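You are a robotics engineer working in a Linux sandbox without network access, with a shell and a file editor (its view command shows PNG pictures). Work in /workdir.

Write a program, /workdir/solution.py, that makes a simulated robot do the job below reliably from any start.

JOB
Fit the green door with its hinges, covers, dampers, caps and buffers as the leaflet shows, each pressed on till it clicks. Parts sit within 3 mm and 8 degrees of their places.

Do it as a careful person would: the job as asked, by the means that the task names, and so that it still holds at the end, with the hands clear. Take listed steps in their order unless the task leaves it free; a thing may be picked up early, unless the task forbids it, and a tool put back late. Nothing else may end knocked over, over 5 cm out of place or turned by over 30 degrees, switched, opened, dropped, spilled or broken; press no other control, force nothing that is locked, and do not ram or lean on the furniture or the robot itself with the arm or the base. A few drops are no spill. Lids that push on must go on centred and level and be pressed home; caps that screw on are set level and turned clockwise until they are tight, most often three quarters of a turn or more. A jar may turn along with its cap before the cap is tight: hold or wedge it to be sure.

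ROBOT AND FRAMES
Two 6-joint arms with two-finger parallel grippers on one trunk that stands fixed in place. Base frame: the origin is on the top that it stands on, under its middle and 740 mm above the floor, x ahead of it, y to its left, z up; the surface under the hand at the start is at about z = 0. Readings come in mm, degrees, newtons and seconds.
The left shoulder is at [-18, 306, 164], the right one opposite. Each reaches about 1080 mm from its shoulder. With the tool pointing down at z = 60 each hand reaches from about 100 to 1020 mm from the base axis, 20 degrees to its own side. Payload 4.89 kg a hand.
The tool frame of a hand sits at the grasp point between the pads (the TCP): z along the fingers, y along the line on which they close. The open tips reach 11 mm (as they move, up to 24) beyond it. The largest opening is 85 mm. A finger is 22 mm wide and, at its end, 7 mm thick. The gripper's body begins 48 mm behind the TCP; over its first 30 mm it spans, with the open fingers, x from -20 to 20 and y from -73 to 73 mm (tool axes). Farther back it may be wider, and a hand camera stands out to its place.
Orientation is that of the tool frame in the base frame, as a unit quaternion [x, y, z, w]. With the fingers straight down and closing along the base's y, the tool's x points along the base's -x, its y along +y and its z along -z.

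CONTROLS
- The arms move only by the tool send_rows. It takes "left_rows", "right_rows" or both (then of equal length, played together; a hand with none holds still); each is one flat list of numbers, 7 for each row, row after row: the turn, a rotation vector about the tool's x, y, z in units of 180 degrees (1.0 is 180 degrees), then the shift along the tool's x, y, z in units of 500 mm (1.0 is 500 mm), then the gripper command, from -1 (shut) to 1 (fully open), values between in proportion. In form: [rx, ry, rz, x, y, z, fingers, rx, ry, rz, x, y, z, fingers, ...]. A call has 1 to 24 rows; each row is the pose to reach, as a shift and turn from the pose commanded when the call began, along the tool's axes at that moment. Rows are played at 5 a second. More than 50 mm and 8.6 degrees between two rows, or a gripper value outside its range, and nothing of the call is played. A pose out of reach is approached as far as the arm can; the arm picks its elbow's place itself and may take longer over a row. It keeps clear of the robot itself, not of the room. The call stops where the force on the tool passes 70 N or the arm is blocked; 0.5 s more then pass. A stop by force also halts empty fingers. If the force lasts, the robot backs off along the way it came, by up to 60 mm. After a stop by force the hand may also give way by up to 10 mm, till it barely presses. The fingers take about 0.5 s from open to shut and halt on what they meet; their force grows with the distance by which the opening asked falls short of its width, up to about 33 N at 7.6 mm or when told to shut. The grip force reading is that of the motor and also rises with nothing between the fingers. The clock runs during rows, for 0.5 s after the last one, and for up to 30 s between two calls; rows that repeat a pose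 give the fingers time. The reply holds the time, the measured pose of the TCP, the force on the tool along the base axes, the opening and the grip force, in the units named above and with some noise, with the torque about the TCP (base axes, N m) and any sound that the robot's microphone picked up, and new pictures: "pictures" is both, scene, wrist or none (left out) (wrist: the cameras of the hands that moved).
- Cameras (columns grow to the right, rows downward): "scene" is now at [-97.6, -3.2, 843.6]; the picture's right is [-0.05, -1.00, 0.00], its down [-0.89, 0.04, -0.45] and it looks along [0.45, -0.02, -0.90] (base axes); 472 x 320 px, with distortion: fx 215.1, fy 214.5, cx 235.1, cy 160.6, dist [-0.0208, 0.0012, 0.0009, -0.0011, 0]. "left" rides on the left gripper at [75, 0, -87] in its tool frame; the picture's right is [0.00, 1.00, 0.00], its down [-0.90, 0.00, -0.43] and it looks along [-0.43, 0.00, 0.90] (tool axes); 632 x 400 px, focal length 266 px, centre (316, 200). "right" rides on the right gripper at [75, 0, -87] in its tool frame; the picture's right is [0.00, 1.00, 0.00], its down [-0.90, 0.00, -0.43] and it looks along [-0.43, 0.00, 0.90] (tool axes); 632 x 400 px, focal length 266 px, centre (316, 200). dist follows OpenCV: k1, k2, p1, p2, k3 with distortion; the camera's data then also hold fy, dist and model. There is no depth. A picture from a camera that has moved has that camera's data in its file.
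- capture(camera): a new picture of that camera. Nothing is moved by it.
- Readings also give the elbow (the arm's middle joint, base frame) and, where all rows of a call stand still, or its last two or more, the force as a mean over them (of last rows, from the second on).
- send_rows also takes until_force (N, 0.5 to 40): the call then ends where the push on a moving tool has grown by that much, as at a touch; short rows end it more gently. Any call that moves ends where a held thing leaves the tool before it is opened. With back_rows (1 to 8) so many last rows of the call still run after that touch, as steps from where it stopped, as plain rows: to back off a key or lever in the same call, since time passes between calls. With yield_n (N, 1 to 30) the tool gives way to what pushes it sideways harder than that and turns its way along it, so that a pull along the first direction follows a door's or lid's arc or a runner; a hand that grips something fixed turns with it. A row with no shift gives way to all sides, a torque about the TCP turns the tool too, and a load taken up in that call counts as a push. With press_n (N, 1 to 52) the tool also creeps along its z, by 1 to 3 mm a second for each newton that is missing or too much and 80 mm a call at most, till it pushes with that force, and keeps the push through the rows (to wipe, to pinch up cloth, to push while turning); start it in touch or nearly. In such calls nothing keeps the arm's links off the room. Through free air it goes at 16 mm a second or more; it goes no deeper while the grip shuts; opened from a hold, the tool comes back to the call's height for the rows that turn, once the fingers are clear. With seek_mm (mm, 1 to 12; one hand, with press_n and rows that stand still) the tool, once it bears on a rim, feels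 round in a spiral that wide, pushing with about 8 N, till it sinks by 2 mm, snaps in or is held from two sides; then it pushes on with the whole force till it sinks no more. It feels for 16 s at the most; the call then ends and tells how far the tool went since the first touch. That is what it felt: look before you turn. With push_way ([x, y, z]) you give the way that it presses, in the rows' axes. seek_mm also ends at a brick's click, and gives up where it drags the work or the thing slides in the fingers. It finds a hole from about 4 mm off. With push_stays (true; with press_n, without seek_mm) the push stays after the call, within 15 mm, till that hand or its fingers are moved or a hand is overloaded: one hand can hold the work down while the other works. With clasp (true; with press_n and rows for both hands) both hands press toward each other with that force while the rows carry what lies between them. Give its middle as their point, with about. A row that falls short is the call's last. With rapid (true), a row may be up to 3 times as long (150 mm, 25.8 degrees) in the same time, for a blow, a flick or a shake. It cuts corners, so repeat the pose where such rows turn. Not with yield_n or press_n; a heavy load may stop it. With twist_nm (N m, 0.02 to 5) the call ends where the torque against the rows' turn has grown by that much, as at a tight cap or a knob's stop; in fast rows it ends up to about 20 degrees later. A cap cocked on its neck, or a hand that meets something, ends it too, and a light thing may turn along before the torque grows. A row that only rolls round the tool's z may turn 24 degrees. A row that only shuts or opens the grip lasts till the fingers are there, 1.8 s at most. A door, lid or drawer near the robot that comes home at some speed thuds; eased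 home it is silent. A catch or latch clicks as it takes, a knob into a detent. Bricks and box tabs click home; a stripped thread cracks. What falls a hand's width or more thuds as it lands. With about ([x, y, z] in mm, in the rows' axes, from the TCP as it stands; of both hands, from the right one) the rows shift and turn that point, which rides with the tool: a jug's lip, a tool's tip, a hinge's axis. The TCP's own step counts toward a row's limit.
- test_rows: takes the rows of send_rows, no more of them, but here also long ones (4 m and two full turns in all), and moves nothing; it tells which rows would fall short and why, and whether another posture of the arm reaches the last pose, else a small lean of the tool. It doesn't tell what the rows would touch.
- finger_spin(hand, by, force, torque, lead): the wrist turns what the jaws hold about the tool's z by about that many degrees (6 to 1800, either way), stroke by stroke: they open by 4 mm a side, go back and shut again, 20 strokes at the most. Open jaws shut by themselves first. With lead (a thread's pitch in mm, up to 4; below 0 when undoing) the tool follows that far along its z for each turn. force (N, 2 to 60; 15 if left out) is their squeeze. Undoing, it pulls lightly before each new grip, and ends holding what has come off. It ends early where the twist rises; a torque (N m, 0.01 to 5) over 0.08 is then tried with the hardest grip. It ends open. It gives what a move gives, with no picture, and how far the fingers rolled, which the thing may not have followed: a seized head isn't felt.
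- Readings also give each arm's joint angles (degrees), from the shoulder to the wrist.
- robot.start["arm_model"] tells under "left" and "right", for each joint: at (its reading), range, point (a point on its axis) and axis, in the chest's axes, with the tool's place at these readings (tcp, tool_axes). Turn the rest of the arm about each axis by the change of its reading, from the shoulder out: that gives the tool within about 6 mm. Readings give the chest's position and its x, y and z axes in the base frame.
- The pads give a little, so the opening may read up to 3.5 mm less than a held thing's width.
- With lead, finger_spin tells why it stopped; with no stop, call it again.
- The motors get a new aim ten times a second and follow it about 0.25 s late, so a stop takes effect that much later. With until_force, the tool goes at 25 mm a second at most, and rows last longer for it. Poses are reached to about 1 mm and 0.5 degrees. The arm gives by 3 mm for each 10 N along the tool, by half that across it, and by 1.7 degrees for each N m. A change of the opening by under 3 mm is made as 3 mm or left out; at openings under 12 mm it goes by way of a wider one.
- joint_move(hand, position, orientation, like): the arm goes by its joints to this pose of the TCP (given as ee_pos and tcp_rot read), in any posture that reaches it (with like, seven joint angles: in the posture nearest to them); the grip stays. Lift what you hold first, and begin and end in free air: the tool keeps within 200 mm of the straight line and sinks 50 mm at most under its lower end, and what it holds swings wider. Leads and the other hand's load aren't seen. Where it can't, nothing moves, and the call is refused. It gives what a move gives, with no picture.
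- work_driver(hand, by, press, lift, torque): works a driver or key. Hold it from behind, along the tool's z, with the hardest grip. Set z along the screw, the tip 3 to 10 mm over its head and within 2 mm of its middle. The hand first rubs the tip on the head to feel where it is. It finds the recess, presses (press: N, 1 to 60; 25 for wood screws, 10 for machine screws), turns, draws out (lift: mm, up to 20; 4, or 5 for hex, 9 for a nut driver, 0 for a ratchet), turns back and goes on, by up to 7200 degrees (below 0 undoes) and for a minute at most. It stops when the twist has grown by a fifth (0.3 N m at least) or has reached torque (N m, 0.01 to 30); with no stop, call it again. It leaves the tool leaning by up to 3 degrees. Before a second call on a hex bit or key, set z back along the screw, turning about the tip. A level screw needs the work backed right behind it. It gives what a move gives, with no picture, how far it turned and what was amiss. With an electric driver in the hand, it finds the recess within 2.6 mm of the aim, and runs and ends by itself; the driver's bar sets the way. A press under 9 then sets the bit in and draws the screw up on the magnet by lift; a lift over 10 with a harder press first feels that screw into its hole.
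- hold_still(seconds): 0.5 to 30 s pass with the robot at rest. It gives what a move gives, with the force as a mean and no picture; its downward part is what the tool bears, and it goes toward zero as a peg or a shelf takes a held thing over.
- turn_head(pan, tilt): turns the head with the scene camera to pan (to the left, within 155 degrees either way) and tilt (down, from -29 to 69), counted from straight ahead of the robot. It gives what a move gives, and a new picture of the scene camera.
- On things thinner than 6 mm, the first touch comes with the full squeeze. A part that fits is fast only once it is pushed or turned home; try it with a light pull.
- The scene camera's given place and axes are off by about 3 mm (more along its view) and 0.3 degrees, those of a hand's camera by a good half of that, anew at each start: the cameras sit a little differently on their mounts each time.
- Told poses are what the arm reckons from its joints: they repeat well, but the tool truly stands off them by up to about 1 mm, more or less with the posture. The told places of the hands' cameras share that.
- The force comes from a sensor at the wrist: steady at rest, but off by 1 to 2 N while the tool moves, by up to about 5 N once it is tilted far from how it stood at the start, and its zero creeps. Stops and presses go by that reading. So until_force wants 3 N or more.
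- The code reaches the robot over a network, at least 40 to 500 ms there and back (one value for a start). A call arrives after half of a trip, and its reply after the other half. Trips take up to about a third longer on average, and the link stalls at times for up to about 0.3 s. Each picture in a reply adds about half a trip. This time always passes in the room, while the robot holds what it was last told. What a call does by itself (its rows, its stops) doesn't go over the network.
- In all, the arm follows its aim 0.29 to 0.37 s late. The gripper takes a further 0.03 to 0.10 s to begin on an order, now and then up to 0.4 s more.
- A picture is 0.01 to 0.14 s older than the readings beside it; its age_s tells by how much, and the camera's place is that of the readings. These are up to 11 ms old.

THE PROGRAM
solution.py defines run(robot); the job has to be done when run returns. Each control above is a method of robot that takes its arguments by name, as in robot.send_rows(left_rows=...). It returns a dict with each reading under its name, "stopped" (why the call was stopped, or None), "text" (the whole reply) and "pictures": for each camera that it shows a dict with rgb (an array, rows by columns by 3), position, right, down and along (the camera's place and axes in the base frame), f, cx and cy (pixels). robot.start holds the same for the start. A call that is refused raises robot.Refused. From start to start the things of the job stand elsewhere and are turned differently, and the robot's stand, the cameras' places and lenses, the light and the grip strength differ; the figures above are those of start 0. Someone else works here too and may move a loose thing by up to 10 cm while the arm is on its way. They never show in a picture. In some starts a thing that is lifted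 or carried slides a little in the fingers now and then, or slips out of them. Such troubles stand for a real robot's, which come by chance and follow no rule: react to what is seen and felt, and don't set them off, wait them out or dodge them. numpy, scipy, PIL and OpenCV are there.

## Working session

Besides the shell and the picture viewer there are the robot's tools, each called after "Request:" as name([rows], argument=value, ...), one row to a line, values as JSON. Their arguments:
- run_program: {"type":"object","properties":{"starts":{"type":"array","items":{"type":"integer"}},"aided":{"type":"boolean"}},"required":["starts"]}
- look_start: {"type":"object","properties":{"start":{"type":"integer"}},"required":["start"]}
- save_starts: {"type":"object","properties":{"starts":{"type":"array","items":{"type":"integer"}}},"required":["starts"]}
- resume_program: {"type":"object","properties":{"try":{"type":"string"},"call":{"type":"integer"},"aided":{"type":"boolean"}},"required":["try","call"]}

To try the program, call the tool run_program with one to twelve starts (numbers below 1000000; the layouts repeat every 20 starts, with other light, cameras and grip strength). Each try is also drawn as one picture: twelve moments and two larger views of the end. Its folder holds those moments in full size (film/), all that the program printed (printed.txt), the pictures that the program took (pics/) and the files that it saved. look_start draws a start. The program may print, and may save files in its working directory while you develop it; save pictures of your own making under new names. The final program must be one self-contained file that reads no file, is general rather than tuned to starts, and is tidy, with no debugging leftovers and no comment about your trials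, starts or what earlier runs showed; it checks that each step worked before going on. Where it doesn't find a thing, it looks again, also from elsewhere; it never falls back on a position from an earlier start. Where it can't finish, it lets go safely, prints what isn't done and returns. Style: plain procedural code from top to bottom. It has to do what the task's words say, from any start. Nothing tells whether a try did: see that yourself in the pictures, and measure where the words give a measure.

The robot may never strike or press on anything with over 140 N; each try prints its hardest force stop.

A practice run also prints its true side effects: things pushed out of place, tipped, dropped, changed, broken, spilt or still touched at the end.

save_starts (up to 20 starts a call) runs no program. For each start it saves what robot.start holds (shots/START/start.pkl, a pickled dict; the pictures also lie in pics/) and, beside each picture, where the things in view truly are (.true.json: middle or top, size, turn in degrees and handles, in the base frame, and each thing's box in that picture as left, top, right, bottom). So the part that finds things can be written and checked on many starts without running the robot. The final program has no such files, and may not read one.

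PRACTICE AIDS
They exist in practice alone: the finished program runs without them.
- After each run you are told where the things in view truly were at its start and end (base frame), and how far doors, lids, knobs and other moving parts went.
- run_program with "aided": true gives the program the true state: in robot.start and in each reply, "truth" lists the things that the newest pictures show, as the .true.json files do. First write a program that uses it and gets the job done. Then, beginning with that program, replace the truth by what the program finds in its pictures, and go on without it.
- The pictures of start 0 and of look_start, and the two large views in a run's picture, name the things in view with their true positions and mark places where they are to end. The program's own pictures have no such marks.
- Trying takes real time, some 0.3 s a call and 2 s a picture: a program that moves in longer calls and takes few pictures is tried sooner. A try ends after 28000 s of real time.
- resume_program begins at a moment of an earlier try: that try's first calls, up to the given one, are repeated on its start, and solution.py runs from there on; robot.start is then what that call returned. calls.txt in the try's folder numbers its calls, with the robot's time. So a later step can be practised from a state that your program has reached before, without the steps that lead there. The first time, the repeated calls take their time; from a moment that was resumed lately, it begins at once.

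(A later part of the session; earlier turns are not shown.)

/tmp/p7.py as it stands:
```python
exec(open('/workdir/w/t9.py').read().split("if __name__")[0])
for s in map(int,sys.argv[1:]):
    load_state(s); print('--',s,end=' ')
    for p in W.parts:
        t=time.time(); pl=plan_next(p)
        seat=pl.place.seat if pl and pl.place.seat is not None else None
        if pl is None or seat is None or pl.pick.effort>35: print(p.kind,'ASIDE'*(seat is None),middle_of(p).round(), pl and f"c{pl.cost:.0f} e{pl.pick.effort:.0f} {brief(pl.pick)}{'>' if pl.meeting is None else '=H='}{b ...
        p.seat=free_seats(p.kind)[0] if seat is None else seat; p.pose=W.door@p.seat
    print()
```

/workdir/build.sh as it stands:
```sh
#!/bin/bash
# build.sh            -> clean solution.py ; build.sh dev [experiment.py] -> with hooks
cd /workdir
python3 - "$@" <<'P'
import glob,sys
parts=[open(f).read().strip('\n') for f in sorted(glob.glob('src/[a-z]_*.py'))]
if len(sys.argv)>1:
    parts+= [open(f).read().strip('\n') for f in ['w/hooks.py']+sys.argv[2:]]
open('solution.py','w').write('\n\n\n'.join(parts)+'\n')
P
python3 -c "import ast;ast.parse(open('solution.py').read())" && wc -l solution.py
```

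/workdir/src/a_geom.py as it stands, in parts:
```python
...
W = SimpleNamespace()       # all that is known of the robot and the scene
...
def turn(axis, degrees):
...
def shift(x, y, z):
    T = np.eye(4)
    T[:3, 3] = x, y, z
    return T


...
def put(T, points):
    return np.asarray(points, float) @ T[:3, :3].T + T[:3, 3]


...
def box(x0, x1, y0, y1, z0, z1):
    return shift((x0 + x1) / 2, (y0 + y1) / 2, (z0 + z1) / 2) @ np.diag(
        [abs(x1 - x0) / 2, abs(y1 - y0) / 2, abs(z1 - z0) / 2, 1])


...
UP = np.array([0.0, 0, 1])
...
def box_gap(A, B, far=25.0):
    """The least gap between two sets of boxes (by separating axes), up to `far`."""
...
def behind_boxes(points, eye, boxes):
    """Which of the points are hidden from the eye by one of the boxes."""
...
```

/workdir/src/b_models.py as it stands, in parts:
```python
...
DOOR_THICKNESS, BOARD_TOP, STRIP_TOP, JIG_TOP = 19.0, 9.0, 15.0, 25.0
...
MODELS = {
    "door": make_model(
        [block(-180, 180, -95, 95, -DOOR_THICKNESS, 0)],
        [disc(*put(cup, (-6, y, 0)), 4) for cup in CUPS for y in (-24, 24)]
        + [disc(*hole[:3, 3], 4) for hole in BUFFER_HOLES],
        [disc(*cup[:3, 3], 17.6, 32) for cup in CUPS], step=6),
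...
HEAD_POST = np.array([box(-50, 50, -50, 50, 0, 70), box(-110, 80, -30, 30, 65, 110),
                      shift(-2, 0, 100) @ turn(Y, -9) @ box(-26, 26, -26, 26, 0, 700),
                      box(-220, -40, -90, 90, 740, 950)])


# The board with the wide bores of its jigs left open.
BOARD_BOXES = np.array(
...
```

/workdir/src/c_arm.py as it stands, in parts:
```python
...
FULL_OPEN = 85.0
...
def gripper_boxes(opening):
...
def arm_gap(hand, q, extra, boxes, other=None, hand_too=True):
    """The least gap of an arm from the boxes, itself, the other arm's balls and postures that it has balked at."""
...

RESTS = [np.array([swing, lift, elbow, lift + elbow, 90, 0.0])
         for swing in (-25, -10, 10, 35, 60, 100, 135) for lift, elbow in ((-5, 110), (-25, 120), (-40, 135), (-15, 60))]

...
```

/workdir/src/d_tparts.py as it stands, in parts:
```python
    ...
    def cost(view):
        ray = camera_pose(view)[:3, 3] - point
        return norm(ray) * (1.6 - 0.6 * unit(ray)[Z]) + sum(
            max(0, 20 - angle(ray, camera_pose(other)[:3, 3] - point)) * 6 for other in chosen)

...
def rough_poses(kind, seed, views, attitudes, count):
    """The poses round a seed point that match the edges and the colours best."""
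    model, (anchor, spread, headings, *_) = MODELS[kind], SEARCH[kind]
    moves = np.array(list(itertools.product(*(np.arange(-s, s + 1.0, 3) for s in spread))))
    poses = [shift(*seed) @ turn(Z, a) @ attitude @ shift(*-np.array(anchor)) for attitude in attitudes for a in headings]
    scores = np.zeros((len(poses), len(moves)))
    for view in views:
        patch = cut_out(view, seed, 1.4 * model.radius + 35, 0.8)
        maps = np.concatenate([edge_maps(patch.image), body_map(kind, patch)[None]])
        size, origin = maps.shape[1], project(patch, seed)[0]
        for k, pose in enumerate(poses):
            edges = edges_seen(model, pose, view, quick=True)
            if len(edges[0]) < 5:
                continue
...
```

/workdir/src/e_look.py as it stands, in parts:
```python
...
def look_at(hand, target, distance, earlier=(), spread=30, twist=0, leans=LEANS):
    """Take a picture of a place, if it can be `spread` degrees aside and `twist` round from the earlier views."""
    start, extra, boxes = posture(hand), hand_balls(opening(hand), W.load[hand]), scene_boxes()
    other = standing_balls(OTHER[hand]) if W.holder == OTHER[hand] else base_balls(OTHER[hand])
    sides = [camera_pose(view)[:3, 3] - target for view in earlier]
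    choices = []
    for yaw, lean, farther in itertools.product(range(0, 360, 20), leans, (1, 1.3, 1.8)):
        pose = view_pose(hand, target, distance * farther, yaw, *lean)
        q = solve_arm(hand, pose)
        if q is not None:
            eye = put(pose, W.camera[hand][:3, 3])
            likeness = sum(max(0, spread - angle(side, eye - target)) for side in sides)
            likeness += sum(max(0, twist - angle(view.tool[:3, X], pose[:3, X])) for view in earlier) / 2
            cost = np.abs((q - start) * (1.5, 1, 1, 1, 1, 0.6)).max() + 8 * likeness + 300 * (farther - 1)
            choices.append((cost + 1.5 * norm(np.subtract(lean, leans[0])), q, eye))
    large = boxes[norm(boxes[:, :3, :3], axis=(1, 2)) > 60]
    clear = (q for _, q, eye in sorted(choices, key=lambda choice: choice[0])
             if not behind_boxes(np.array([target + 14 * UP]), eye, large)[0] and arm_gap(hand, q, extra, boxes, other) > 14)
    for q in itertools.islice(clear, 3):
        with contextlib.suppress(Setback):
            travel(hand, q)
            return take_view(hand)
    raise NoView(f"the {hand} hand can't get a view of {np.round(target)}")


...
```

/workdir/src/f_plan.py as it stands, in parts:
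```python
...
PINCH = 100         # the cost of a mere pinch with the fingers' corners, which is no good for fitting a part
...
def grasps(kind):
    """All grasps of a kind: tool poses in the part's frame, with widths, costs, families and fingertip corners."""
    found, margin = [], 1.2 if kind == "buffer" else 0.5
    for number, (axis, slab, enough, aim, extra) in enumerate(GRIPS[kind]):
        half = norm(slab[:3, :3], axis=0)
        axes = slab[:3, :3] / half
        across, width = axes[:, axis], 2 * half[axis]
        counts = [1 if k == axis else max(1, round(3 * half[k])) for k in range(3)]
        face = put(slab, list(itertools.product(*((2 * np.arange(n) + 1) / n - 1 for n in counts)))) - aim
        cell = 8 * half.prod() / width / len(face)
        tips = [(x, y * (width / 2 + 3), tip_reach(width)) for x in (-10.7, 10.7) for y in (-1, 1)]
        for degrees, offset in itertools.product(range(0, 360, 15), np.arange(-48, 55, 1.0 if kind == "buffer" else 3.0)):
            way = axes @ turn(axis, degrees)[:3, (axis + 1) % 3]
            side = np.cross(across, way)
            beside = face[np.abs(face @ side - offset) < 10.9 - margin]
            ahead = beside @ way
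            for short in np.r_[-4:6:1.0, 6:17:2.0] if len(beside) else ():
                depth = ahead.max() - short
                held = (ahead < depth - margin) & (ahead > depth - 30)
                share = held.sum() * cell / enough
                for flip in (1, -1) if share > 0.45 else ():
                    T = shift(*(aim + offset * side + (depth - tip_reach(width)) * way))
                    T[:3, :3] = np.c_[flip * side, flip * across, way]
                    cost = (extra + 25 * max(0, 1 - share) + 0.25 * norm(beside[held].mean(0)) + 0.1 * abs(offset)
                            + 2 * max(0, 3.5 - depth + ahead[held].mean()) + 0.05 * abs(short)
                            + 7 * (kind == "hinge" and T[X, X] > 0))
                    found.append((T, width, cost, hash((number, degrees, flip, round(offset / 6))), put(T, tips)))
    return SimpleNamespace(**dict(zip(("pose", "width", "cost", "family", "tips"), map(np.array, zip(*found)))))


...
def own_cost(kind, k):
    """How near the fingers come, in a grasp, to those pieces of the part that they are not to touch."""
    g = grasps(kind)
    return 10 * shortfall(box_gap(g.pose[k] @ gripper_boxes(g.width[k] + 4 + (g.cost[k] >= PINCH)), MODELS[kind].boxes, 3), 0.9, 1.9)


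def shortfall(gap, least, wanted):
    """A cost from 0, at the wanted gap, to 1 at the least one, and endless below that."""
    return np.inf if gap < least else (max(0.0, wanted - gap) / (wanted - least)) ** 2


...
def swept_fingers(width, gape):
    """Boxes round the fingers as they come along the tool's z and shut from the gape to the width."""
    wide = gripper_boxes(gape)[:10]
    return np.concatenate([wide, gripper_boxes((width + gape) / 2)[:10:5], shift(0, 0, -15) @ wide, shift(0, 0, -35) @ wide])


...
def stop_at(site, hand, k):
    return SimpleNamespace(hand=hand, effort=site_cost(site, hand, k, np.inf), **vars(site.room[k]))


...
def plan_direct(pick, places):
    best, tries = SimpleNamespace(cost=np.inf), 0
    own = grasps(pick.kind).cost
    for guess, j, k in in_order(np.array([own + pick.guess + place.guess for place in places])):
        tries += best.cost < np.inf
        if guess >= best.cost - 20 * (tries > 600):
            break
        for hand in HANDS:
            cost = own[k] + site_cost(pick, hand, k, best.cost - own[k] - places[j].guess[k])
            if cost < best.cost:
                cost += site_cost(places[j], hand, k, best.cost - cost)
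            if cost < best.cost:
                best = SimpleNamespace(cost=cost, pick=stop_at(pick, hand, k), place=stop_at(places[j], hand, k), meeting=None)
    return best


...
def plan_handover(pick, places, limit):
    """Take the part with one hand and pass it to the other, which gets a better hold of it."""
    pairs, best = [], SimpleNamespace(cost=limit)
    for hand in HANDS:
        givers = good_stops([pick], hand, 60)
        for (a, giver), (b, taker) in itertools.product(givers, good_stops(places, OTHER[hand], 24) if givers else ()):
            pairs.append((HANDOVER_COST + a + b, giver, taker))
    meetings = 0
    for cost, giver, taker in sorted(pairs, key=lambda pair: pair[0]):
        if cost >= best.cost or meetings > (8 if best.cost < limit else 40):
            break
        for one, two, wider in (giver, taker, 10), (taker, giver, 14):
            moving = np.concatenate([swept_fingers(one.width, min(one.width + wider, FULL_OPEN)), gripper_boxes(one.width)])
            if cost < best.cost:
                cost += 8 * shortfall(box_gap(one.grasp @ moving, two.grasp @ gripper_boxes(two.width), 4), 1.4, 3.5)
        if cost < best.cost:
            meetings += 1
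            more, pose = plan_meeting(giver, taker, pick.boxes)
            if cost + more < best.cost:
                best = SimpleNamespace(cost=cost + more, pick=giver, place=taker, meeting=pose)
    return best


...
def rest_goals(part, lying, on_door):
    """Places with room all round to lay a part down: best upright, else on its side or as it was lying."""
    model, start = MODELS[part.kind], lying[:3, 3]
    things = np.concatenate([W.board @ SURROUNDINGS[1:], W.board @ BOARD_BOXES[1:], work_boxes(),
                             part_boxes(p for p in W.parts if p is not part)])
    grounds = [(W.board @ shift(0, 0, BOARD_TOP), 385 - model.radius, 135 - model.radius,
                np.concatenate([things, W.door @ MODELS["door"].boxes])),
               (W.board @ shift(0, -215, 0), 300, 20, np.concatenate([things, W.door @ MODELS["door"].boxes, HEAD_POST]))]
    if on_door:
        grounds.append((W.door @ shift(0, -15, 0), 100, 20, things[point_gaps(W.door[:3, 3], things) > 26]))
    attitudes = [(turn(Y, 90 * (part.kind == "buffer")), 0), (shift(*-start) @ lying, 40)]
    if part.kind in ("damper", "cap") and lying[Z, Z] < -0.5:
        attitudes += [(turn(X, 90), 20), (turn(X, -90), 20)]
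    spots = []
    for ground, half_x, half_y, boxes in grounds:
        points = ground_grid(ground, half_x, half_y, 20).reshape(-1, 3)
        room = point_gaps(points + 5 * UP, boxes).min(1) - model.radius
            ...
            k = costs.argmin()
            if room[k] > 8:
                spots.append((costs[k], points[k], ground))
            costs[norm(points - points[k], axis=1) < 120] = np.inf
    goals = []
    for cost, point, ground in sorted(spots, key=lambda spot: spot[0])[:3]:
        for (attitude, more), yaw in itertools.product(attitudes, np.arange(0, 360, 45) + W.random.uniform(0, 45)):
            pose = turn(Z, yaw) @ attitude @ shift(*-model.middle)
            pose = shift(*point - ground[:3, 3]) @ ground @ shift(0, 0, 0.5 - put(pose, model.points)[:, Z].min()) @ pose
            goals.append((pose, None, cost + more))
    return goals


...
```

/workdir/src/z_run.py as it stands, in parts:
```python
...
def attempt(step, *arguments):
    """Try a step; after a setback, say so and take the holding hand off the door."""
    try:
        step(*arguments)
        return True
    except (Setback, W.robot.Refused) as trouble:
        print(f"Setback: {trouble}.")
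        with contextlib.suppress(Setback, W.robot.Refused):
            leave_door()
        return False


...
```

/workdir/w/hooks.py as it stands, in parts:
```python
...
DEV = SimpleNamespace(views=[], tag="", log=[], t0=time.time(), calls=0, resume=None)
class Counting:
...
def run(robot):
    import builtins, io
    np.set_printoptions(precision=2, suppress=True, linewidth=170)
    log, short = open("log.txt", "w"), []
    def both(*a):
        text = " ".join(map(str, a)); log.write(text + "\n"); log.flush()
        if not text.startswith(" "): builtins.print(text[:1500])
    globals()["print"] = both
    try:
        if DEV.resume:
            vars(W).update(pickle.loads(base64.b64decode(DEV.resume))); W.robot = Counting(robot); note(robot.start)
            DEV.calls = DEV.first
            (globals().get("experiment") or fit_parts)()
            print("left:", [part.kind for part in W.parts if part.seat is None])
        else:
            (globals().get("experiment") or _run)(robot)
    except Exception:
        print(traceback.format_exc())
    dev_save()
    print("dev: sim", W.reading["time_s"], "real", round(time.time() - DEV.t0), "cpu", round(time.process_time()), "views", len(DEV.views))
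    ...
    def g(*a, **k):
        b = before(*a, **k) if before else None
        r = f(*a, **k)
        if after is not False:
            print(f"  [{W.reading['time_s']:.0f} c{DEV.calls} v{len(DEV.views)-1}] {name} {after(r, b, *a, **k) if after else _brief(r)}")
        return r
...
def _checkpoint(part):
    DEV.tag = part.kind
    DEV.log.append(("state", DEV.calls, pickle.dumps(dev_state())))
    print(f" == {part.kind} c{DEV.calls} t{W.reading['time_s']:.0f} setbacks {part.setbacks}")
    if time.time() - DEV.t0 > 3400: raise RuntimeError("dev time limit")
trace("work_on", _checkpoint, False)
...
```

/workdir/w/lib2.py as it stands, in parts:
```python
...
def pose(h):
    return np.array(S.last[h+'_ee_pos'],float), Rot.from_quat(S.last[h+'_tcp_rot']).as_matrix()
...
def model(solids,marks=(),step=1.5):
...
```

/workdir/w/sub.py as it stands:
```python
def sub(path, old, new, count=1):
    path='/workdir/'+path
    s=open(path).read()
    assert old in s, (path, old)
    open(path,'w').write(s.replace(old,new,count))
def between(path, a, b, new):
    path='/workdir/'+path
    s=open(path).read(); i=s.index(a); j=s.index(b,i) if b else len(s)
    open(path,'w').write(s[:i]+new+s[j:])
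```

```bash
cd /workdir && sed -n 8,26p src/d_see.py && cat > /tmp/e1.py <<'E'
exec(open('/workdir/w/sub.py').read())
sub('src/c_arm.py','''RESTS = [np.array([swing, lift, elbow, lift + elbow, 90, 0.0])
         for swing in (-25, -10, 10, 35, 60, 100, 135) for lift, elbow in ((-5, 110), (-25, 120), (-40, 135), (-15, 60))]''',
'''RESTS = [np.array([swing, lift, elbow, lift + elbow, 90, 0.0]) for swing in (-25, -10, 10, 35, 60, 100, 135)
         for lift, elbow in ((-5, 110), (-25, 120), (-40, 135), (-15, 60))]''')
sub('src/d_tparts.py','''    poses = [shift(*seed) @ turn(Z, a) @ attitude @ shift(*-np.array(anchor)) for attitude in attitudes for a in headings]''',
'''    poses = [shift(*seed) @ turn(Z, a) @ attitude @ shift(*-np.array(anchor))
             for attitude in attitudes for a in headings]''')
sub('src/e_look.py','''             if not behind_boxes(np.array([target + 14 * UP]), eye, large)[0] and arm_gap(hand, q, extra, boxes, other) > 14)''',
'''             if not behind_boxes(np.array([target + 14 * UP]), eye, large)[0]
             and arm_gap(hand, q, extra, boxes, other) > 14)''')
sub('src/f_plan.py','''    found, margin = [], 1.2 if kind == "buffer" else 0.5
''','''    found, (margin, pitch) = [], (1.2, 1.0) if kind == "buffer" else (0.5, 3.0)
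''')
sub('src/f_plan.py','''np.arange(-48, 55, 1.0 if kind == "buffer" else 3.0))''','''np.arange(-48, 55, pitch))''')
sub('src/f_plan.py','''    return 10 * shortfall(box_gap(g.pose[k] @ gripper_boxes(g.width[k] + 4 + (g.cost[k] >= PINCH)), MODELS[kind].boxes, 3), 0.9, 1.9)''',
'''    gripper = g.pose[k] @ gripper_boxes(g.width[k] + 4 + (g.cost[k] >= PINCH))
    return 10 * shortfall(box_gap(gripper, MODELS[kind].boxes, 3), 0.9, 1.9)''')
sub('src/f_plan.py','''    wide = gripper_boxes(gape)[:10]
    return np.concatenate([wide, gripper_boxes((width + gape) / 2)[:10:5], shift(0, 0, -15) @ wide, shift(0, 0, -35) @ wide])''',
'''    wide, half_shut = gripper_boxes(gape)[:10], gripper_boxes((width + gape) / 2)[:10:5]
    return np.concatenate([wide, half_shut, shift(0, 0, -15) @ wide, shift(0, 0, -35) @ wide])''')
sub('src/f_plan.py','''best = SimpleNamespace(cost=cost, pick=stop_at(pick, hand, k), place=stop_at(places[j], hand, k), meeting=None)''',
'''best = SimpleNamespace(cost=cost, pick=stop_at(pick, hand, k), place=stop_at(places[j], hand, k),
                                       meeting=None)''')
sub('src/f_plan.py','''            moving = np.concatenate([swept_fingers(one.width, min(one.width + wider, FULL_OPEN)), gripper_boxes(one.width)])
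''','''            gape = min(one.width + wider, FULL_OPEN)
            moving = np.concatenate([swept_fingers(one.width, gape), gripper_boxes(one.width)])
''')
sub('src/f_plan.py','''    grounds = [(W.board @ shift(0, 0, BOARD_TOP), 385 - model.radius, 135 - model.radius,
                np.concatenate([things, W.door @ MODELS["door"].boxes])),
               (W.board @ shift(0, -215, 0), 300, 20, np.concatenate([things, W.door @ MODELS["door"].boxes, HEAD_POST]))]
''','''    with_door = np.concatenate([things, W.door @ MODELS["door"].boxes])
    grounds = [(W.board @ shift(0, 0, BOARD_TOP), 385 - model.radius, 135 - model.radius, with_door),
               (W.board @ shift(0, -215, 0), 300, 20, np.concatenate([with_door, HEAD_POST]))]
''')
sub('src/f_plan.py','''            pose = shift(*point - ground[:3, 3]) @ ground @ shift(0, 0, 0.5 - put(pose, model.points)[:, Z].min()) @ pose
            goals.append((pose, None, cost + more))''','''            pose = shift(0, 0, 0.5 - put(pose, model.points)[:, Z].min()) @ pose
            goals.append((shift(*point - ground[:3, 3]) @ ground @ pose, None, cost + more))''')
sub('src/z_run.py','''    """Try a step; after a setback, say so and take the holding hand off the door."""''','''    """Try a step; after a setback or any other fault, say so and take the holding hand off the door."""''')
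sub('src/z_run.py','''    except (Setback, W.robot.Refused) as trouble:
        print(f"Setback: {trouble}.")''','''    except Exception as trouble:
        print(f"Setback: {trouble}.")''')
sub('src/b_models.py','''box(-220, -40, -90, 90, 740, 950)])


''','''box(-220, -40, -90, 90, 740, 950)])

''')
sub('w/hooks.py','''    if time.time() - DEV.t0 > 3400: raise RuntimeError("dev time limit")''','''    if time.time() - DEV.t0 > 5200: raise KeyboardInterrupt("dev time limit")''')
sub('w/hooks.py','''    except Exception:
        print(traceback.format_exc())''','''    except BaseException:
        print(traceback.format_exc())''')
open('w/hooks.py','a').write('''
_attempt = attempt
def attempt(step, *a):
    def traced(*a):
        try: return step(*a)
        except Setback: raise
        except Exception:
            print("FAULT", traceback.format_exc()[-1200:]); raise
    return _attempt(traced, *a)
''')
E
python3 /tmp/e1.py
```

```text
    focal = np.array([picture["f"], picture.get("fy", picture["f"])])
    centre = np.array([picture["cx"], picture["cy"]]) - 0.5
    rgb = (picture["rgb"] * W.gains[camera]).round().clip(0, 255).astype(np.uint8)
    if picture.get("dist") is not None:
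        lens = np.array([[focal[0], 0, centre[0]], [0, focal[1], centre[1]], [0, 0, 1]])
        rgb = cv2.undistort(rgb, lens, np.array(picture["dist"], float))
    boxes, balls = [HEAD_POST[:3]], []
    for hand in HANDS:
        boxes.append(tool_pose(hand) @ gripper_boxes(opening(hand))[:11 if hand == camera else None])
        middles, radii = standing_balls(hand)
        balls.append(np.c_[middles, radii][:np.sum(LINK_OF < (3 if hand == camera else 5))])
    for hand in HANDS:
        if W.load[hand] is not None:
            boxes.append(tool_pose(hand) @ W.load[hand].in_hand @ MODELS[W.load[hand].kind].boxes)
    return SimpleNamespace(camera=camera, bare=np.concatenate(boxes[:3]), told=told, focal=focal, centre=centre, rgb=rgb,
                           image=cv2.GaussianBlur(rgb.astype(np.float32), (0, 0), 0.6),
                           boxes=np.concatenate(boxes), balls=np.concatenate(balls),
                           tool=tool_pose(camera) if camera in HANDS else None)
```

```bash
cd /workdir && cat > /tmp/e1.py <<'E'
exec(open('/workdir/w/sub.py').read())
sub('src/d_see.py','''told=told, focal=focal, centre=centre, rgb=rgb,
                           image=cv2''','''told=told, focal=focal, centre=centre,
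                           rgb=rgb, image=cv2''')
E
python3 /tmp/e1.py; awk 'length>120{print FILENAME":"FNR": "$0}' src/*.py; python3 /tmp/p7.py 12; ./build.sh dev
```

```text
-- 12 cap ASIDE [ 230. -300.   17.] c23 e7 rw22t14>rw22t0 6s; 
2535 solution.py
```

Request:
run_program(starts=[37,38,39,40,43,45,41,42,52,56,44,50], aided=true)

```text
start 37: the program ran to its end; ended at 1294 s after 676 calls; force stops 0; side effects: none; picture: runs/023_start37/film.png
truly, at the start (base frame, mm): green cupboard door middle [303.0, 60.0, 22.0], turned 173.0 degrees; cup hinge middle [192.0, 261.0, 16.0], turned 146.0 degrees; cup hinge middle [268.0, -202.0, 22.0], turned -116.0 degrees; cup cover middle [228.0, 229.0, 13.0], turned -122.0 degrees; cup cover middle [225.0, -280.0, 12.0], turned 18.0 degrees; hinge damper middle [346.0, 266.0, 20.0], turned -117.0 degrees; hinge damper middle [297.0, -317.0, 20.0], turned -68.0 degrees; arm cap middle [521.0, 255.0, 10.0], turned -165.0 degrees; arm cap middle [501.0, -343.0, 15.0], turned -11.0 degrees; door buffer middle [282.0, 352.0, 16.0], turned 96.0 degrees; door buffer middle [298.0, -362.0, 16.0], turned -178.0 degrees; cracked rubber mount middle [293.0, -655.0, 28.0], turned -90.0 degrees; new rubber mount middle [293.0, -695.0, 28.0], turned -90.0 degrees; cracked rubber mount middle [248.0, -655.0, 28.0], turned -90.0 degrees; pad plate middle [395.0, -725.0, 5.0], turned -90.0 degrees; new rubber mount middle [248.0, -695.0, 28.0], turned -90.0 degrees
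truly, at the end (base frame, mm): green cupboard door middle [307.0, 61.0, 22.0], turned 173.0 degrees; cup hinge middle [181.0, -30.0, 34.0], turned 174.0 degrees; cup hinge middle [409.0, -57.0, 34.0], turned 173.0 degrees; cup cover middle [414.0, -16.0, 34.0], turned 173.0 degrees; cup cover middle [185.0, 11.0, 34.0], turned 173.0 degrees; hinge damper middle [409.0, -54.0, 51.0], turned 173.0 degrees; hinge damper middle [181.0, -27.0, 51.0], turned 174.0 degrees; arm cap middle [177.0, -64.0, 45.0], turned -6.0 degrees; arm cap middle [405.0, -91.0, 45.0], turned -7.0 degrees; door buffer middle [473.0, 115.0, 35.0], turned -153.0 degrees; leaflet middle [625.0, -10.0, 133.0], turned -90.0 degrees; hinge parts board middle [369.0, -8.0, 13.0], turned -90.0 degrees
Setback: the left arm can't get out of the way.
Setback: the left arm can't get out of the way.
Setback: the left arm can't get out of the way.
Setback: the left arm did not get where it was sent: it fell short.
Setback: something is in the way where the hinge was to be laid.
Setback: the hinge is not seen to lie on its seat.
Setback: a damper is not where it was thought to be.
All parts are fitted.
dev: sim 1294.3 real 2174 cpu 125 views 138

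start 38: the program ran to its end; ended at 982 s after 540 calls; force stops 0; side effects: none; picture: runs/023_start38/film.png
truly, at the start (base frame, mm): green cupboard door middle [296.0, 106.0, 25.0], turned -41.0 degrees; cup hinge middle [459.0, 370.0, 26.0], turned 111.0 degrees; cup hinge middle [201.0, -192.0, 19.0], turned 73.0 degrees; cup cover middle [270.0, 360.0, 13.0], turned -90.0 degrees; cup cover middle [292.0, -315.0, 11.0], turned -18.0 degrees; hinge damper middle [333.0, -178.0, 20.0], turned -111.0 degrees; arm cap middle [514.0, 449.0, 10.0], turned 5.0 degrees; arm cap middle [509.0, -152.0, 15.0], turned 43.0 degrees; door buffer middle [288.0, -189.0, 16.0], turned 123.0 degrees; cracked rubber mount middle [293.0, -555.0, 28.0], turned -90.0 degrees; new rubber mount middle [293.0, -595.0, 28.0], turned -90.0 degrees; pad plate middle [395.0, -625.0, 5.0], turned -90.0 degrees; leaflet middle [559.0, -750.0, 133.0], turned -90.0 degrees; spares block middle [225.0, -575.0, 8.0], turned -90.0 degrees
truly, at the end (base frame, mm): green cupboard door middle [300.0, 106.0, 25.0], turned -41.0 degrees; cup hinge middle [456.0, 110.0, 41.0], turned -41.0 degrees; cup cover middle [255.0, 230.0, 39.0], turned -41.0 degrees; cup cover middle [429.0, 79.0, 39.0], turned -40.0 degrees; hinge damper middle [453.0, 107.0, 58.0], turned -41.0 degrees; door buffer middle [133.0, 155.0, 34.0], turned 0.0 degrees; leaflet middle [625.0, 90.0, 133.0], turned -90.0 degrees; hinge parts board middle [367.0, 90.0, 13.0], turned -90.0 degrees; cracked rubber mount middle [293.0, -555.0, 28.0], turned -90.0 degrees
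All parts are fitted.
dev: sim 981.6 real 1775 cpu 101 views 110

start 39: the program ran to its end; ended at 1346 s after 669 calls; force stops 0; side effects: none; picture: runs/023_start39/film.png
truly, at the start (base frame, mm): green cupboard door middle [332.0, 80.0, 25.0], turned 87.0 degrees; cup hinge middle [501.0, 432.0, 15.0], turned 60.0 degrees; cup hinge middle [516.0, -201.0, 17.0], turned -59.0 degrees; cup cover middle [237.0, 361.0, 13.0], turned -125.0 degrees; cup cover middle [323.0, -183.0, 13.0], turned 152.0 degrees; hinge damper middle [257.0, 467.0, 20.0], turned 23.0 degrees; hinge damper middle [253.0, -256.0, 20.0], turned 102.0 degrees; arm cap middle [317.0, 392.0, 15.0], turned 27.0 degrees; arm cap middle [332.0, -274.0, 15.0], turned 158.0 degrees; door buffer middle [340.0, -234.0, 16.0], turned 103.0 degrees; hinge parts board middle [347.0, 105.0, 13.0], turned -91.0 degrees; leaflet middle [625.0, 90.0, 133.0], turned -90.0 degrees; pad plate middle [395.0, -625.0, 5.0], turned -90.0 degrees; leaflet middle [559.0, -750.0, 133.0], turned -90.0 degrees; spares block middle [225.0, -575.0, 8.0], turned -90.0 degrees
truly, at the end (base frame, mm): green cupboard door middle [333.0, 81.0, 25.0], turned 87.0 degrees; cup hinge middle [234.0, 202.0, 41.0], turned 87.0 degrees; cup hinge middle [222.0, -28.0, 41.0], turned 87.0 degrees; cup cover middle [263.0, -30.0, 39.0], turned 87.0 degrees; cup cover middle [275.0, 200.0, 39.0], turned -93.0 degrees; hinge damper middle [226.0, -28.0, 58.0], turned 87.0 degrees; hinge damper middle [238.0, 202.0, 58.0], turned 87.0 degrees; arm cap middle [188.0, -26.0, 53.0], turned 87.0 degrees; arm cap middle [201.0, 204.0, 53.0], turned 87.0 degrees; door buffer middle [397.0, -80.0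, 34.0], turned 113.0 degrees; door buffer middle [414.0, 235.0, 34.0], turned 118.0 degrees; hinge parts board middle [348.0, 105.0, 13.0], turned -91.0 degrees; leaflet middle [625.0, 90.0, 133.0], turned -90.0 degrees; cracked rubber mount middle [293.0, -555.0, 28.0], turned -90.0 degrees
Setback: the fingers can't get at a cover.
Setback: a cover is not where it was thought to be.
Setback: the fingers can't get at a cover.
Setback: a cover is not where it was thought to be.
Setback: the fingers can't get at a cover.
Setback: the fingers can't get at a cover.
Setback: the fingers can't get at a cover.
Setback: a cover is not where it was thought to be.
Setback: a cover is not where it was thought to be.
Setback: the fingers can't get at a cover.
Setback: the fingers can't get at a cover.
Setback: a cover is not where it was thought to be.
Setback: the fingers can't get at a cover.
Setback: a cover is not where it was thought to be.
Setback: a cover is not where it was thought to be.
Setback: a cover is not where it was thought to be.
Setback: the left arm did not get where it was sent: it fell short.
All parts are fitted.
dev: sim 1346.2 real 2207 cpu 277 views 181

start 40: the program ran to its end; ended at 986 s after 551 calls; force stops 0; side effects: none; picture: runs/023_start40/film.png
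truly, at the start (base frame, mm): green cupboard door middle [329.0, -35.0, 25.0], turned 91.0 degrees; cup hinge middle [187.0, 265.0, 17.0], turned 67.0 degrees; cup hinge middle [489.0, -293.0, 26.0], turned 91.0 degrees; cup cover middle [273.0, 358.0, 13.0], turned -137.0 degrees; cup cover middle [315.0, -403.0, 12.0], turned 145.0 degrees; hinge damper middle [375.0, 282.0, 20.0], turned -178.0 degrees; hinge damper middle [187.0, -291.0, 12.0], turned -28.0 degrees; arm cap middle [475.0, 324.0, 15.0], turned -91.0 degrees; arm cap middle [228.0, -370.0, 15.0], turned 168.0 degrees; door buffer middle [477.0, -394.0, 16.0], turned 90.0 degrees; hinge parts board middle [365.0, -10.0, 13.0], turned -90.0 degrees; leaflet middle [625.0, -10.0, 133.0], turned -90.0 degrees; new rubber mount middle [292.0, -695.0, 28.0], turned -90.0 degrees; new rubber mount middle [247.0, -695.0, 28.0], turned -90.0 degrees; cracked rubber mount middle [292.0, -655.0, 28.0], turned -90.0 degrees; new rubber mount middle [202.0, -695.0, 28.0], turned -90.0 degrees
truly, at the end (base frame, mm): green cupboard door middle [331.0, -35.0, 25.0], turned 91.0 degrees; cup cover middle [265.0, 79.0, 39.0], turned 90.0 degrees; cup cover middle [268.0, -151.0, 39.0], turned 90.0 degrees; hinge damper middle [228.0, 79.0, 58.0], turned 91.0 degrees; hinge damper middle [231.0, -151.0, 58.0], turned 91.0 degrees; arm cap middle [191.0, 79.0, 53.0], turned -90.0 degrees; arm cap middle [193.0, -152.0, 53.0], turned -90.0 degrees; door buffer middle [402.0, 124.0, 34.0], turned 69.0 degrees; leaflet middle [625.0, -10.0, 133.0], turned -90.0 degrees; hinge parts board middle [366.0, -10.0, 13.0], turned -90.0 degrees; cracked rubber mount middle [292.0, -655.0, 28.0], turned -90.0 degrees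; pad plate middle [395.0, -725.0, 5.0], turned -90.0 degrees
Setback: a damper is not where it was thought to be.
All parts are fitted.
dev: sim 986.4 real 1710 cpu 85 views 118

start 43: the program ran to its end; ended at 957 s after 530 calls; force stops 0; side effects: none; picture: runs/023_start43/film.png
truly, at the start (base frame, mm): green cupboard door middle [330.0, 90.0, 25.0], turned -90.0 degrees; cup hinge middle [530.0, 430.0, 19.0], turned -87.0 degrees; cup hinge middle [350.0, -301.0, 15.0], turned 18.0 degrees; cup cover middle [273.0, 478.0, 13.0], turned 26.0 degrees; cup cover middle [212.0, -149.0, 11.0], turned 55.0 degrees; hinge damper middle [317.0, 354.0, 20.0], turned 89.0 degrees; hinge damper middle [301.0, -179.0, 20.0], turned -134.0 degrees; arm cap middle [341.0, 443.0, 15.0], turned 113.0 degrees; arm cap middle [261.0, -249.0, 15.0], turned -7.0 degrees; leaflet middle [559.0, -750.0, 133.0], turned -90.0 degrees; pad plate middle [395.0, -625.0, 5.0], turned -90.0 degrees; spares block middle [225.0, -575.0, 8.0], turned -90.0 degrees; cracked rubber mount middle [203.0, -555.0, 28.0], turned -90.0 degrees; new rubber mount middle [203.0, -595.0, 28.0], turned -90.0 degrees
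truly, at the end (base frame, mm): green cupboard door middle [329.0, 88.0, 25.0], turned -91.0 degrees; cup hinge middle [437.0, 201.0, 41.0], turned -91.0 degrees; cup hinge middle [431.0, -29.0, 41.0], turned -91.0 degrees; cup cover middle [396.0, 202.0, 39.0], turned -91.0 degrees; cup cover middle [390.0, -28.0, 39.0], turned -92.0 degrees; hinge damper middle [433.0, 201.0, 58.0], turned -91.0 degrees; hinge damper middle [427.0, -29.0, 58.0], turned -92.0 degrees; arm cap middle [464.0, -30.0, 53.0], turned -91.0 degrees; arm cap middle [470.0, 200.0, 53.0], turned 89.0 degrees; door buffer middle [252.0, -68.0, 34.0], turned 64.0 degrees; hinge parts board middle [366.0, 90.0, 13.0], turned -90.0 degrees
Setback: a cover is not where it was thought to be.
All parts are fitted.
dev: sim 956.7 real 1699 cpu 72 views 111

start 45: the program ran to its end; ended at 1158 s after 703 calls; force stops 0; side effects: none; picture: runs/023_start45/film.png
truly, at the start (base frame, mm): green cupboard door middle [293.0, 101.0, 25.0], turned 97.0 degrees; cup hinge middle [453.0, 348.0, 32.0], turned -90.0 degrees; cup hinge middle [453.0, -168.0, 32.0], turned -90.0 degrees; cup cover middle [280.0, 472.0, 13.0], turned 159.0 degrees; cup cover middle [501.0, -310.0, 11.0], turned 148.0 degrees; hinge damper middle [495.0, 418.0, 20.0], turned -99.0 degrees; hinge damper middle [364.0, -218.0, 20.0], turned 66.0 degrees; arm cap middle [359.0, 447.0, 15.0], turned -175.0 degrees; arm cap middle [344.0, -285.0, 15.0], turned -132.0 degrees; door buffer middle [471.0, 491.0, 16.0], turned -9.0 degrees; leaflet middle [559.0, -750.0, 133.0], turned -90.0 degrees; pad plate middle [395.0, -625.0, 5.0], turned -90.0 degrees
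truly, at the end (base frame, mm): green cupboard door middle [293.0, 102.0, 25.0], turned 97.0 degrees; cup hinge middle [174.0, 203.0, 34.0], turned 97.0 degrees; cup cover middle [215.0, 208.0, 34.0], turned 97.0 degrees; cup cover middle [244.0, -20.0, 39.0], turned 97.0 degrees; hinge damper middle [177.0, 204.0, 51.0], turned 97.0 degrees; hinge damper middle [206.0, -24.0, 56.0], turned 97.0 degrees; arm cap middle [140.0, 199.0, 45.0], turned -83.0 degrees; arm cap middle [169.0, -29.0, 50.0], turned -83.0 degrees; door buffer middle [346.0, 268.0, 34.0], turned 121.0 degrees; hinge parts board middle [366.0, 91.0, 13.0], turned -90.0 degrees; leaflet middle [625.0, 90.0, 133.0], turned -90.0 degrees; cracked rubber mount middle [293.0, -555.0, 28.0], turned -90.0 degrees
Setback: the hinge has not clicked.
Setback: a damper is not where it was thought to be.
Setback: the cap or the door has shifted.
Setback: the buffer is not seen to lie on its seat.
Setback: the buffer is not seen to lie on its seat.
Setback: the buffer does not sit at its place.
Setback: the buffer has not clicked.
Setback: the left arm did not get where it was sent: it fell short.
All parts are fitted.
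dev: sim 1157.8 real 2033 cpu 103 views 150

start 41: the program ran to its end; ended at 1379 s after 738 calls; force stops 0; side effects: none; picture: runs/023_start41/film.png
truly, at the start (base frame, mm): green cupboard door middle [256.0, 58.0, 25.0], turned -53.0 degrees; cup hinge middle [428.0, 342.0, 26.0], turned 25.0 degrees; cup hinge middle [421.0, -220.0, 26.0], turned 87.0 degrees; hinge damper middle [443.0, 438.0, 20.0], turned 134.0 degrees; hinge damper middle [198.0, -180.0, 20.0], turned 13.0 degrees; arm cap middle [245.0, -335.0, 15.0], turned 46.0 degrees; door buffer middle [195.0, -272.0, 16.0], turned 36.0 degrees; cracked rubber mount middle [243.0, -605.0, 28.0], turned -90.0 degrees; new rubber mount middle [243.0, -645.0, 28.0], turned -90.0 degrees; cracked rubber mount middle [198.0, -605.0, 28.0], turned -90.0 degrees; new rubber mount middle [198.0, -645.0, 28.0], turned -90.0 degrees; pad plate middle [345.0, -675.0, 5.0], turned -90.0 degrees; spares block middle [175.0, -625.0, 8.0], turned -90.0 degrees; leaflet middle [509.0, -800.0, 133.0], turned -90.0 degrees
truly, at the end (base frame, mm): green cupboard door middle [257.0, 58.0, 25.0], turned -53.0 degrees; cup hinge middle [272.0, 213.0, 41.0], turned -53.0 degrees; cup hinge middle [410.0, 30.0, 41.0], turned -53.0 degrees; cup cover middle [378.0, 5.0, 39.0], turned 127.0 degrees; cup cover middle [239.0, 189.0, 39.0], turned 127.0 degrees; hinge damper middle [268.0, 211.0, 58.0], turned -54.0 degrees; hinge damper middle [407.0, 27.0, 58.0], turned -53.0 degrees; arm cap middle [299.0, 233.0, 53.0], turned -53.0 degrees; arm cap middle [437.0, 50.0, 53.0], turned 127.0 degrees; door buffer middle [104.0, 140.0, 34.0], turned 95.0 degrees; hinge parts board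 middle [316.0, 40.0, 13.0], turned -90.0 degrees; leaflet middle [575.0, 40.0, 133.0], turned -90.0 degrees
Setback: the fingers met something on the way to the cover.
Setback: the right arm can't get out of the way.
Setback: the fingers met something on the way to the cover.
Setback: the fingers met something on the way to the cover.
Setback: the fingers met something on the way to the cover.
Setback: the fingers met something on the way to the cover.
Setback: the fingers met something on the way to the cover.
Setback: the fingers met something on the way to the cover.
Setback: the fingers met something on the way to the cover.
Setback: the fingers met something on the way to the cover.
Setback: a cap is not where it was thought to be.
All parts are fitted.
dev: sim 1378.7 real 2300 cpu 160 views 169

start 42: the program ran to its end; ended at 1285 s after 679 calls; force stops 0; side effects: none; picture: runs/023_start42/film.png
truly, at the start (base frame, mm): green cupboard door middle [314.0, 52.0, 25.0], turned 94.0 degrees; cup hinge middle [279.0, -210.0, 22.0], turned 101.0 degrees; cup cover middle [331.0, 477.0, 12.0], turned -63.0 degrees; cup cover middle [348.0, -303.0, 12.0], turned -59.0 degrees; hinge damper middle [484.0, 473.0, 20.0], turned -118.0 degrees; hinge damper middle [504.0, -246.0, 20.0], turned 125.0 degrees; arm cap middle [266.0, 293.0, 15.0], turned -90.0 degrees; arm cap middle [473.0, -316.0, 13.0], turned -24.0 degrees; door buffer middle [382.0, 432.0, 16.0], turned -165.0 degrees; door buffer middle [504.0, -79.0, 16.0], turned 114.0 degrees; leaflet middle [559.0, -750.0, 133.0], turned -90.0 degrees
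truly, at the end (base frame, mm): green cupboard door middle [319.0, 56.0, 25.0], turned 95.0 degrees; cup hinge middle [225.0, -68.0, 41.0], turned 96.0 degrees; cup cover middle [266.0, -64.0, 39.0], turned 95.0 degrees; hinge damper middle [229.0, -68.0, 58.0], turned 95.0 degrees; arm cap middle [192.0, -72.0, 53.0], turned 95.0 degrees; door buffer middle [406.0, -95.0, 34.0], turned -93.0 degrees; leaflet middle [625.0, 90.0, 133.0], turned -90.0 degrees; hinge parts board middle [367.0, 90.0, 13.0], turned -90.0 degrees; cracked rubber mount middle [292.0, -555.0, 28.0], turned -90.0 degrees
Setback: the fingers met something on the way to the hinge.
Setback: the fingers met something on the way to the hinge.
Setback: the fingers met something on the way to the hinge.
Setback: the fingers met something on the way to the hinge.
Setback: the fingers met something on the way to the hinge.
Setback: the fingers met something on the way to the hinge.
Setback: the fingers met something on the way to the hinge.
Setback: the fingers met something on the way to the hinge.
Setback: the fingers met something on the way to the hinge.
Setback: the cover is not seen to lie on its seat.
Setback: the buffer has slipped from the fingers.
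All parts are fitted.
dev: sim 1284.7 real 2235 cpu 225 views 144

start 52: the program ran to its end; ended at 935 s after 552 calls; force stops 0; side effects: none; picture: runs/023_start52/film.png
truly, at the start (base frame, mm): green cupboard door middle [414.0, 38.0, 25.0], turned -91.0 degrees; cup hinge middle [494.0, 370.0, 22.0], turned 169.0 degrees; cup hinge middle [520.0, -285.0, 19.0], turned -129.0 degrees; cup cover middle [229.0, 306.0, 13.0], turned -113.0 degrees; cup cover middle [368.0, -366.0, 10.0], turned -90.0 degrees; hinge damper middle [316.0, 269.0, 20.0], turned 163.0 degrees; hinge damper middle [313.0, -235.0, 20.0], turned -4.0 degrees; arm cap middle [356.0, 412.0, 15.0], turned 138.0 degrees; arm cap middle [231.0, -300.0, 15.0], turned 139.0 degrees; door buffer middle [282.0, -164.0, 16.0], turned -48.0 degrees; hinge parts board middle [365.0, 40.0, 13.0], turned -90.0 degrees; leaflet middle [559.0, -800.0, 133.0], turned -90.0 degrees; leaflet middle [625.0, 40.0, 133.0], turned -90.0 degrees; pad plate middle [395.0, -675.0, 5.0], turned -90.0 degrees; new rubber mount middle [248.0, -645.0, 28.0], turned -90.0 degrees; cracked rubber mount middle [203.0, -605.0, 28.0], turned -90.0 degrees
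truly, at the end (base frame, mm): green cupboard door middle [348.0, 37.0, 25.0], turned -90.0 degrees; cup hinge middle [453.0, 151.0, 41.0], turned -90.0 degrees; cup hinge middle [453.0, -79.0, 41.0], turned -90.0 degrees; cup cover middle [412.0, -78.0, 39.0], turned -90.0 degrees; cup cover middle [412.0, 152.0, 39.0], turned -91.0 degrees; hinge damper middle [449.0, 151.0, 58.0], turned -91.0 degrees; hinge damper middle [449.0, -79.0, 58.0], turned -90.0 degrees; arm cap middle [487.0, 151.0, 53.0], turned 90.0 degrees; arm cap middle [486.0, -79.0, 53.0], turned -91.0 degrees; door buffer middle [275.0, -121.0, 34.0], turned -11.0 degrees; hinge parts board middle [366.0, 40.0, 13.0], turned -90.0 degrees; leaflet middle [625.0, 40.0, 133.0], turned -90.0 degrees
Setback: the cover is no longer as it was seen.
Setback: a cover is not where it was thought to be.
All parts are fitted.
dev: sim 935.2 real 1670 cpu 63 views 122

start 56: the program ran to its end; ended at 1501 s after 766 calls; force stops 0; side effects: none; picture: runs/023_start56/film.png
truly, at the start (base frame, mm): green cupboard door middle [326.0, 183.0, 22.0], turned 6.0 degrees; cup hinge middle [531.0, 478.0, 17.0], turned -21.0 degrees; cup hinge middle [255.0, -253.0, 22.0], turned -73.0 degrees; cup cover middle [240.0, 454.0, 12.0], turned -19.0 degrees; cup cover middle [295.0, -158.0, 13.0], turned 172.0 degrees; hinge damper middle [224.0, 334.0, 20.0], turned 10.0 degrees; hinge damper middle [494.0, -199.0, 20.0], turned -58.0 degrees; arm cap middle [365.0, 501.0, 10.0], turned 151.0 degrees; arm cap middle [212.0, -97.0, 10.0], turned -23.0 degrees; door buffer middle [505.0, 3.0, 16.0], turned 28.0 degrees; leaflet middle [625.0, 90.0, 133.0], turned -90.0 degrees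; hinge parts board middle [365.0, 90.0, 13.0], turned -90.0 degrees; leaflet middle [559.0, -750.0, 133.0], turned -90.0 degrees; pad plate middle [395.0, -625.0, 5.0], turned -90.0 degrees
truly, at the end (base frame, mm): green cupboard door middle [330.0, 188.0, 22.0], turned 6.0 degrees; cup hinge middle [205.0, 279.0, 43.0], turned 6.0 degrees; cup hinge middle [433.0, 304.0, 43.0], turned 6.0 degrees; cup cover middle [438.0, 263.0, 39.0], turned 7.0 degrees; cup cover middle [209.0, 238.0, 39.0], turned 6.0 degrees; hinge damper middle [434.0, 299.0, 60.0], turned 6.0 degrees; hinge damper middle [206.0, 274.0, 60.0], turned 6.0 degrees; arm cap middle [202.0, 311.0, 57.0], turned -174.0 degrees; arm cap middle [430.0, 337.0, 57.0], turned 7.0 degrees; door buffer middle [181.0, 97.0, 29.0], turned -3.0 degrees; door buffer middle [495.0, 132.0, 29.0], turned -121.0 degrees; hinge parts board middle [369.0, 95.0, 13.0], turned -90.0 degrees; leaflet middle [625.0, 90.0, 133.0], turned -90.0 degrees
Setback: the cap has slipped from the fingers.
Setback: the cap has slipped from the fingers.
Setback: the left arm did not get where it was sent: it fell short.
Setback: the buffer has slipped from the fingers.
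Setback: the buffer has slipped from the fingers.
All parts are fitted.
dev: sim 1500.6 real 2378 cpu 136 views 148

start 44: the program ran to its end; ended at 998 s after 564 calls; force stops 0; side effects: none; picture: runs/023_start44/film.png
truly, at the start (base frame, mm): green cupboard door middle [309.0, 162.0, 22.0], turned -168.0 degrees; cup hinge middle [387.0, 482.0, 22.0], turned 153.0 degrees; cup hinge middle [479.0, -274.0, 26.0], turned 129.0 degrees; cup cover middle [511.0, 358.0, 12.0], turned -48.0 degrees; cup cover middle [246.0, -258.0, 13.0], turned 50.0 degrees; hinge damper middle [284.0, 464.0, 20.0], turned 173.0 degrees; hinge damper middle [301.0, -154.0, 20.0], turned 144.0 degrees; arm cap middle [314.0, 382.0, 15.0], turned -22.0 degrees; arm cap middle [232.0, -139.0, 15.0], turned 103.0 degrees; door buffer middle [524.0, 446.0, 7.0], turned 17.0 degrees; leaflet middle [625.0, 90.0, 133.0], turned -90.0 degrees; pad plate middle [395.0, -625.0, 5.0], turned -90.0 degrees; hinge parts board middle [365.0, 90.0, 13.0], turned -90.0 degrees; leaflet middle [559.0, -750.0, 133.0], turned -90.0 degrees
truly, at the end (base frame, mm): green cupboard door middle [311.0, 165.0, 22.0], turned -168.0 degrees; cup hinge middle [446.0, 86.0, 34.0], turned -168.0 degrees; cup hinge middle [221.0, 37.0, 34.0], turned -167.0 degrees; cup cover middle [437.0, 126.0, 34.0], turned -168.0 degrees; cup cover middle [213.0, 78.0, 34.0], turned -168.0 degrees; hinge damper middle [445.0, 89.0, 51.0], turned -168.0 degrees; hinge damper middle [221.0, 41.0, 51.0], turned -167.0 degrees; arm cap middle [453.0, 52.0, 45.0], turned 12.0 degrees; arm cap middle [229.0, 4.0, 45.0], turned 13.0 degrees; door buffer middle [142.0, 202.0, 35.0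], turned -174.0 degrees; hinge parts board middle [367.0, 93.0, 13.0], turned -90.0 degrees; leaflet middle [625.0, 90.0, 133.0], turned -90.0 degrees; cracked rubber mount middle [293.0, -555.0, 28.0], turned -90.0 degrees
All parts are fitted.
dev: sim 998.1 real 1847 cpu 83 views 103

start 50: the program ran to its end; ended at 1207 s after 664 calls; force stops 0; side effects: none; picture: runs/023_start50/film.png
truly, at the start (base frame, mm): green cupboard door middle [248.0, -1.0, 22.0], turned 175.0 degrees; cup hinge middle [257.0, 307.0, 24.0], turned 12.0 degrees; cup hinge middle [403.0, -268.0, 32.0], turned -90.0 degrees; cup cover middle [246.0, 376.0, 13.0], turned 139.0 degrees; hinge damper middle [384.0, 408.0, 12.0], turned -106.0 degrees; hinge damper middle [284.0, -296.0, 20.0], turned -138.0 degrees; arm cap middle [456.0, 357.0, 15.0], turned -112.0 degrees; arm cap middle [280.0, -358.0, 15.0], turned -105.0 degrees; door buffer middle [422.0, -348.0, 16.0], turned 136.0 degrees; pad plate middle [345.0, -725.0, 5.0], turned -90.0 degrees; leaflet middle [509.0, -850.0, 133.0], turned -90.0 degrees
truly, at the end (base frame, mm): green cupboard door middle [249.0, -1.0, 22.0], turned 175.0 degrees; cup hinge middle [126.0, -97.0, 34.0], turned 175.0 degrees; cup hinge middle [355.0, -116.0, 34.0], turned 175.0 degrees; cup cover middle [130.0, -56.0, 34.0], turned 175.0 degrees; cup cover middle [359.0, -75.0, 34.0], turned 175.0 degrees; hinge damper middle [126.0, -93.0, 51.0], turned 175.0 degrees; hinge damper middle [356.0, -112.0, 51.0], turned 175.0 degrees; arm cap middle [352.0, -149.0, 46.0], turned 176.0 degrees; arm cap middle [123.0, -131.0, 46.0], turned -5.0 degrees; door buffer middle [98.0, 84.0, 34.0], turned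 -101.0 degrees; leaflet middle [575.0, -10.0, 133.0], turned -90.0 degrees; hinge parts board middle [316.0, -10.0, 13.0], turned -90.0 degrees
Setback: the damper has slipped from the fingers.
Setback: the cap has slipped from the fingers.
All parts are fitted.
dev: sim 1206.6 real 1954 cpu 120 views 132
```

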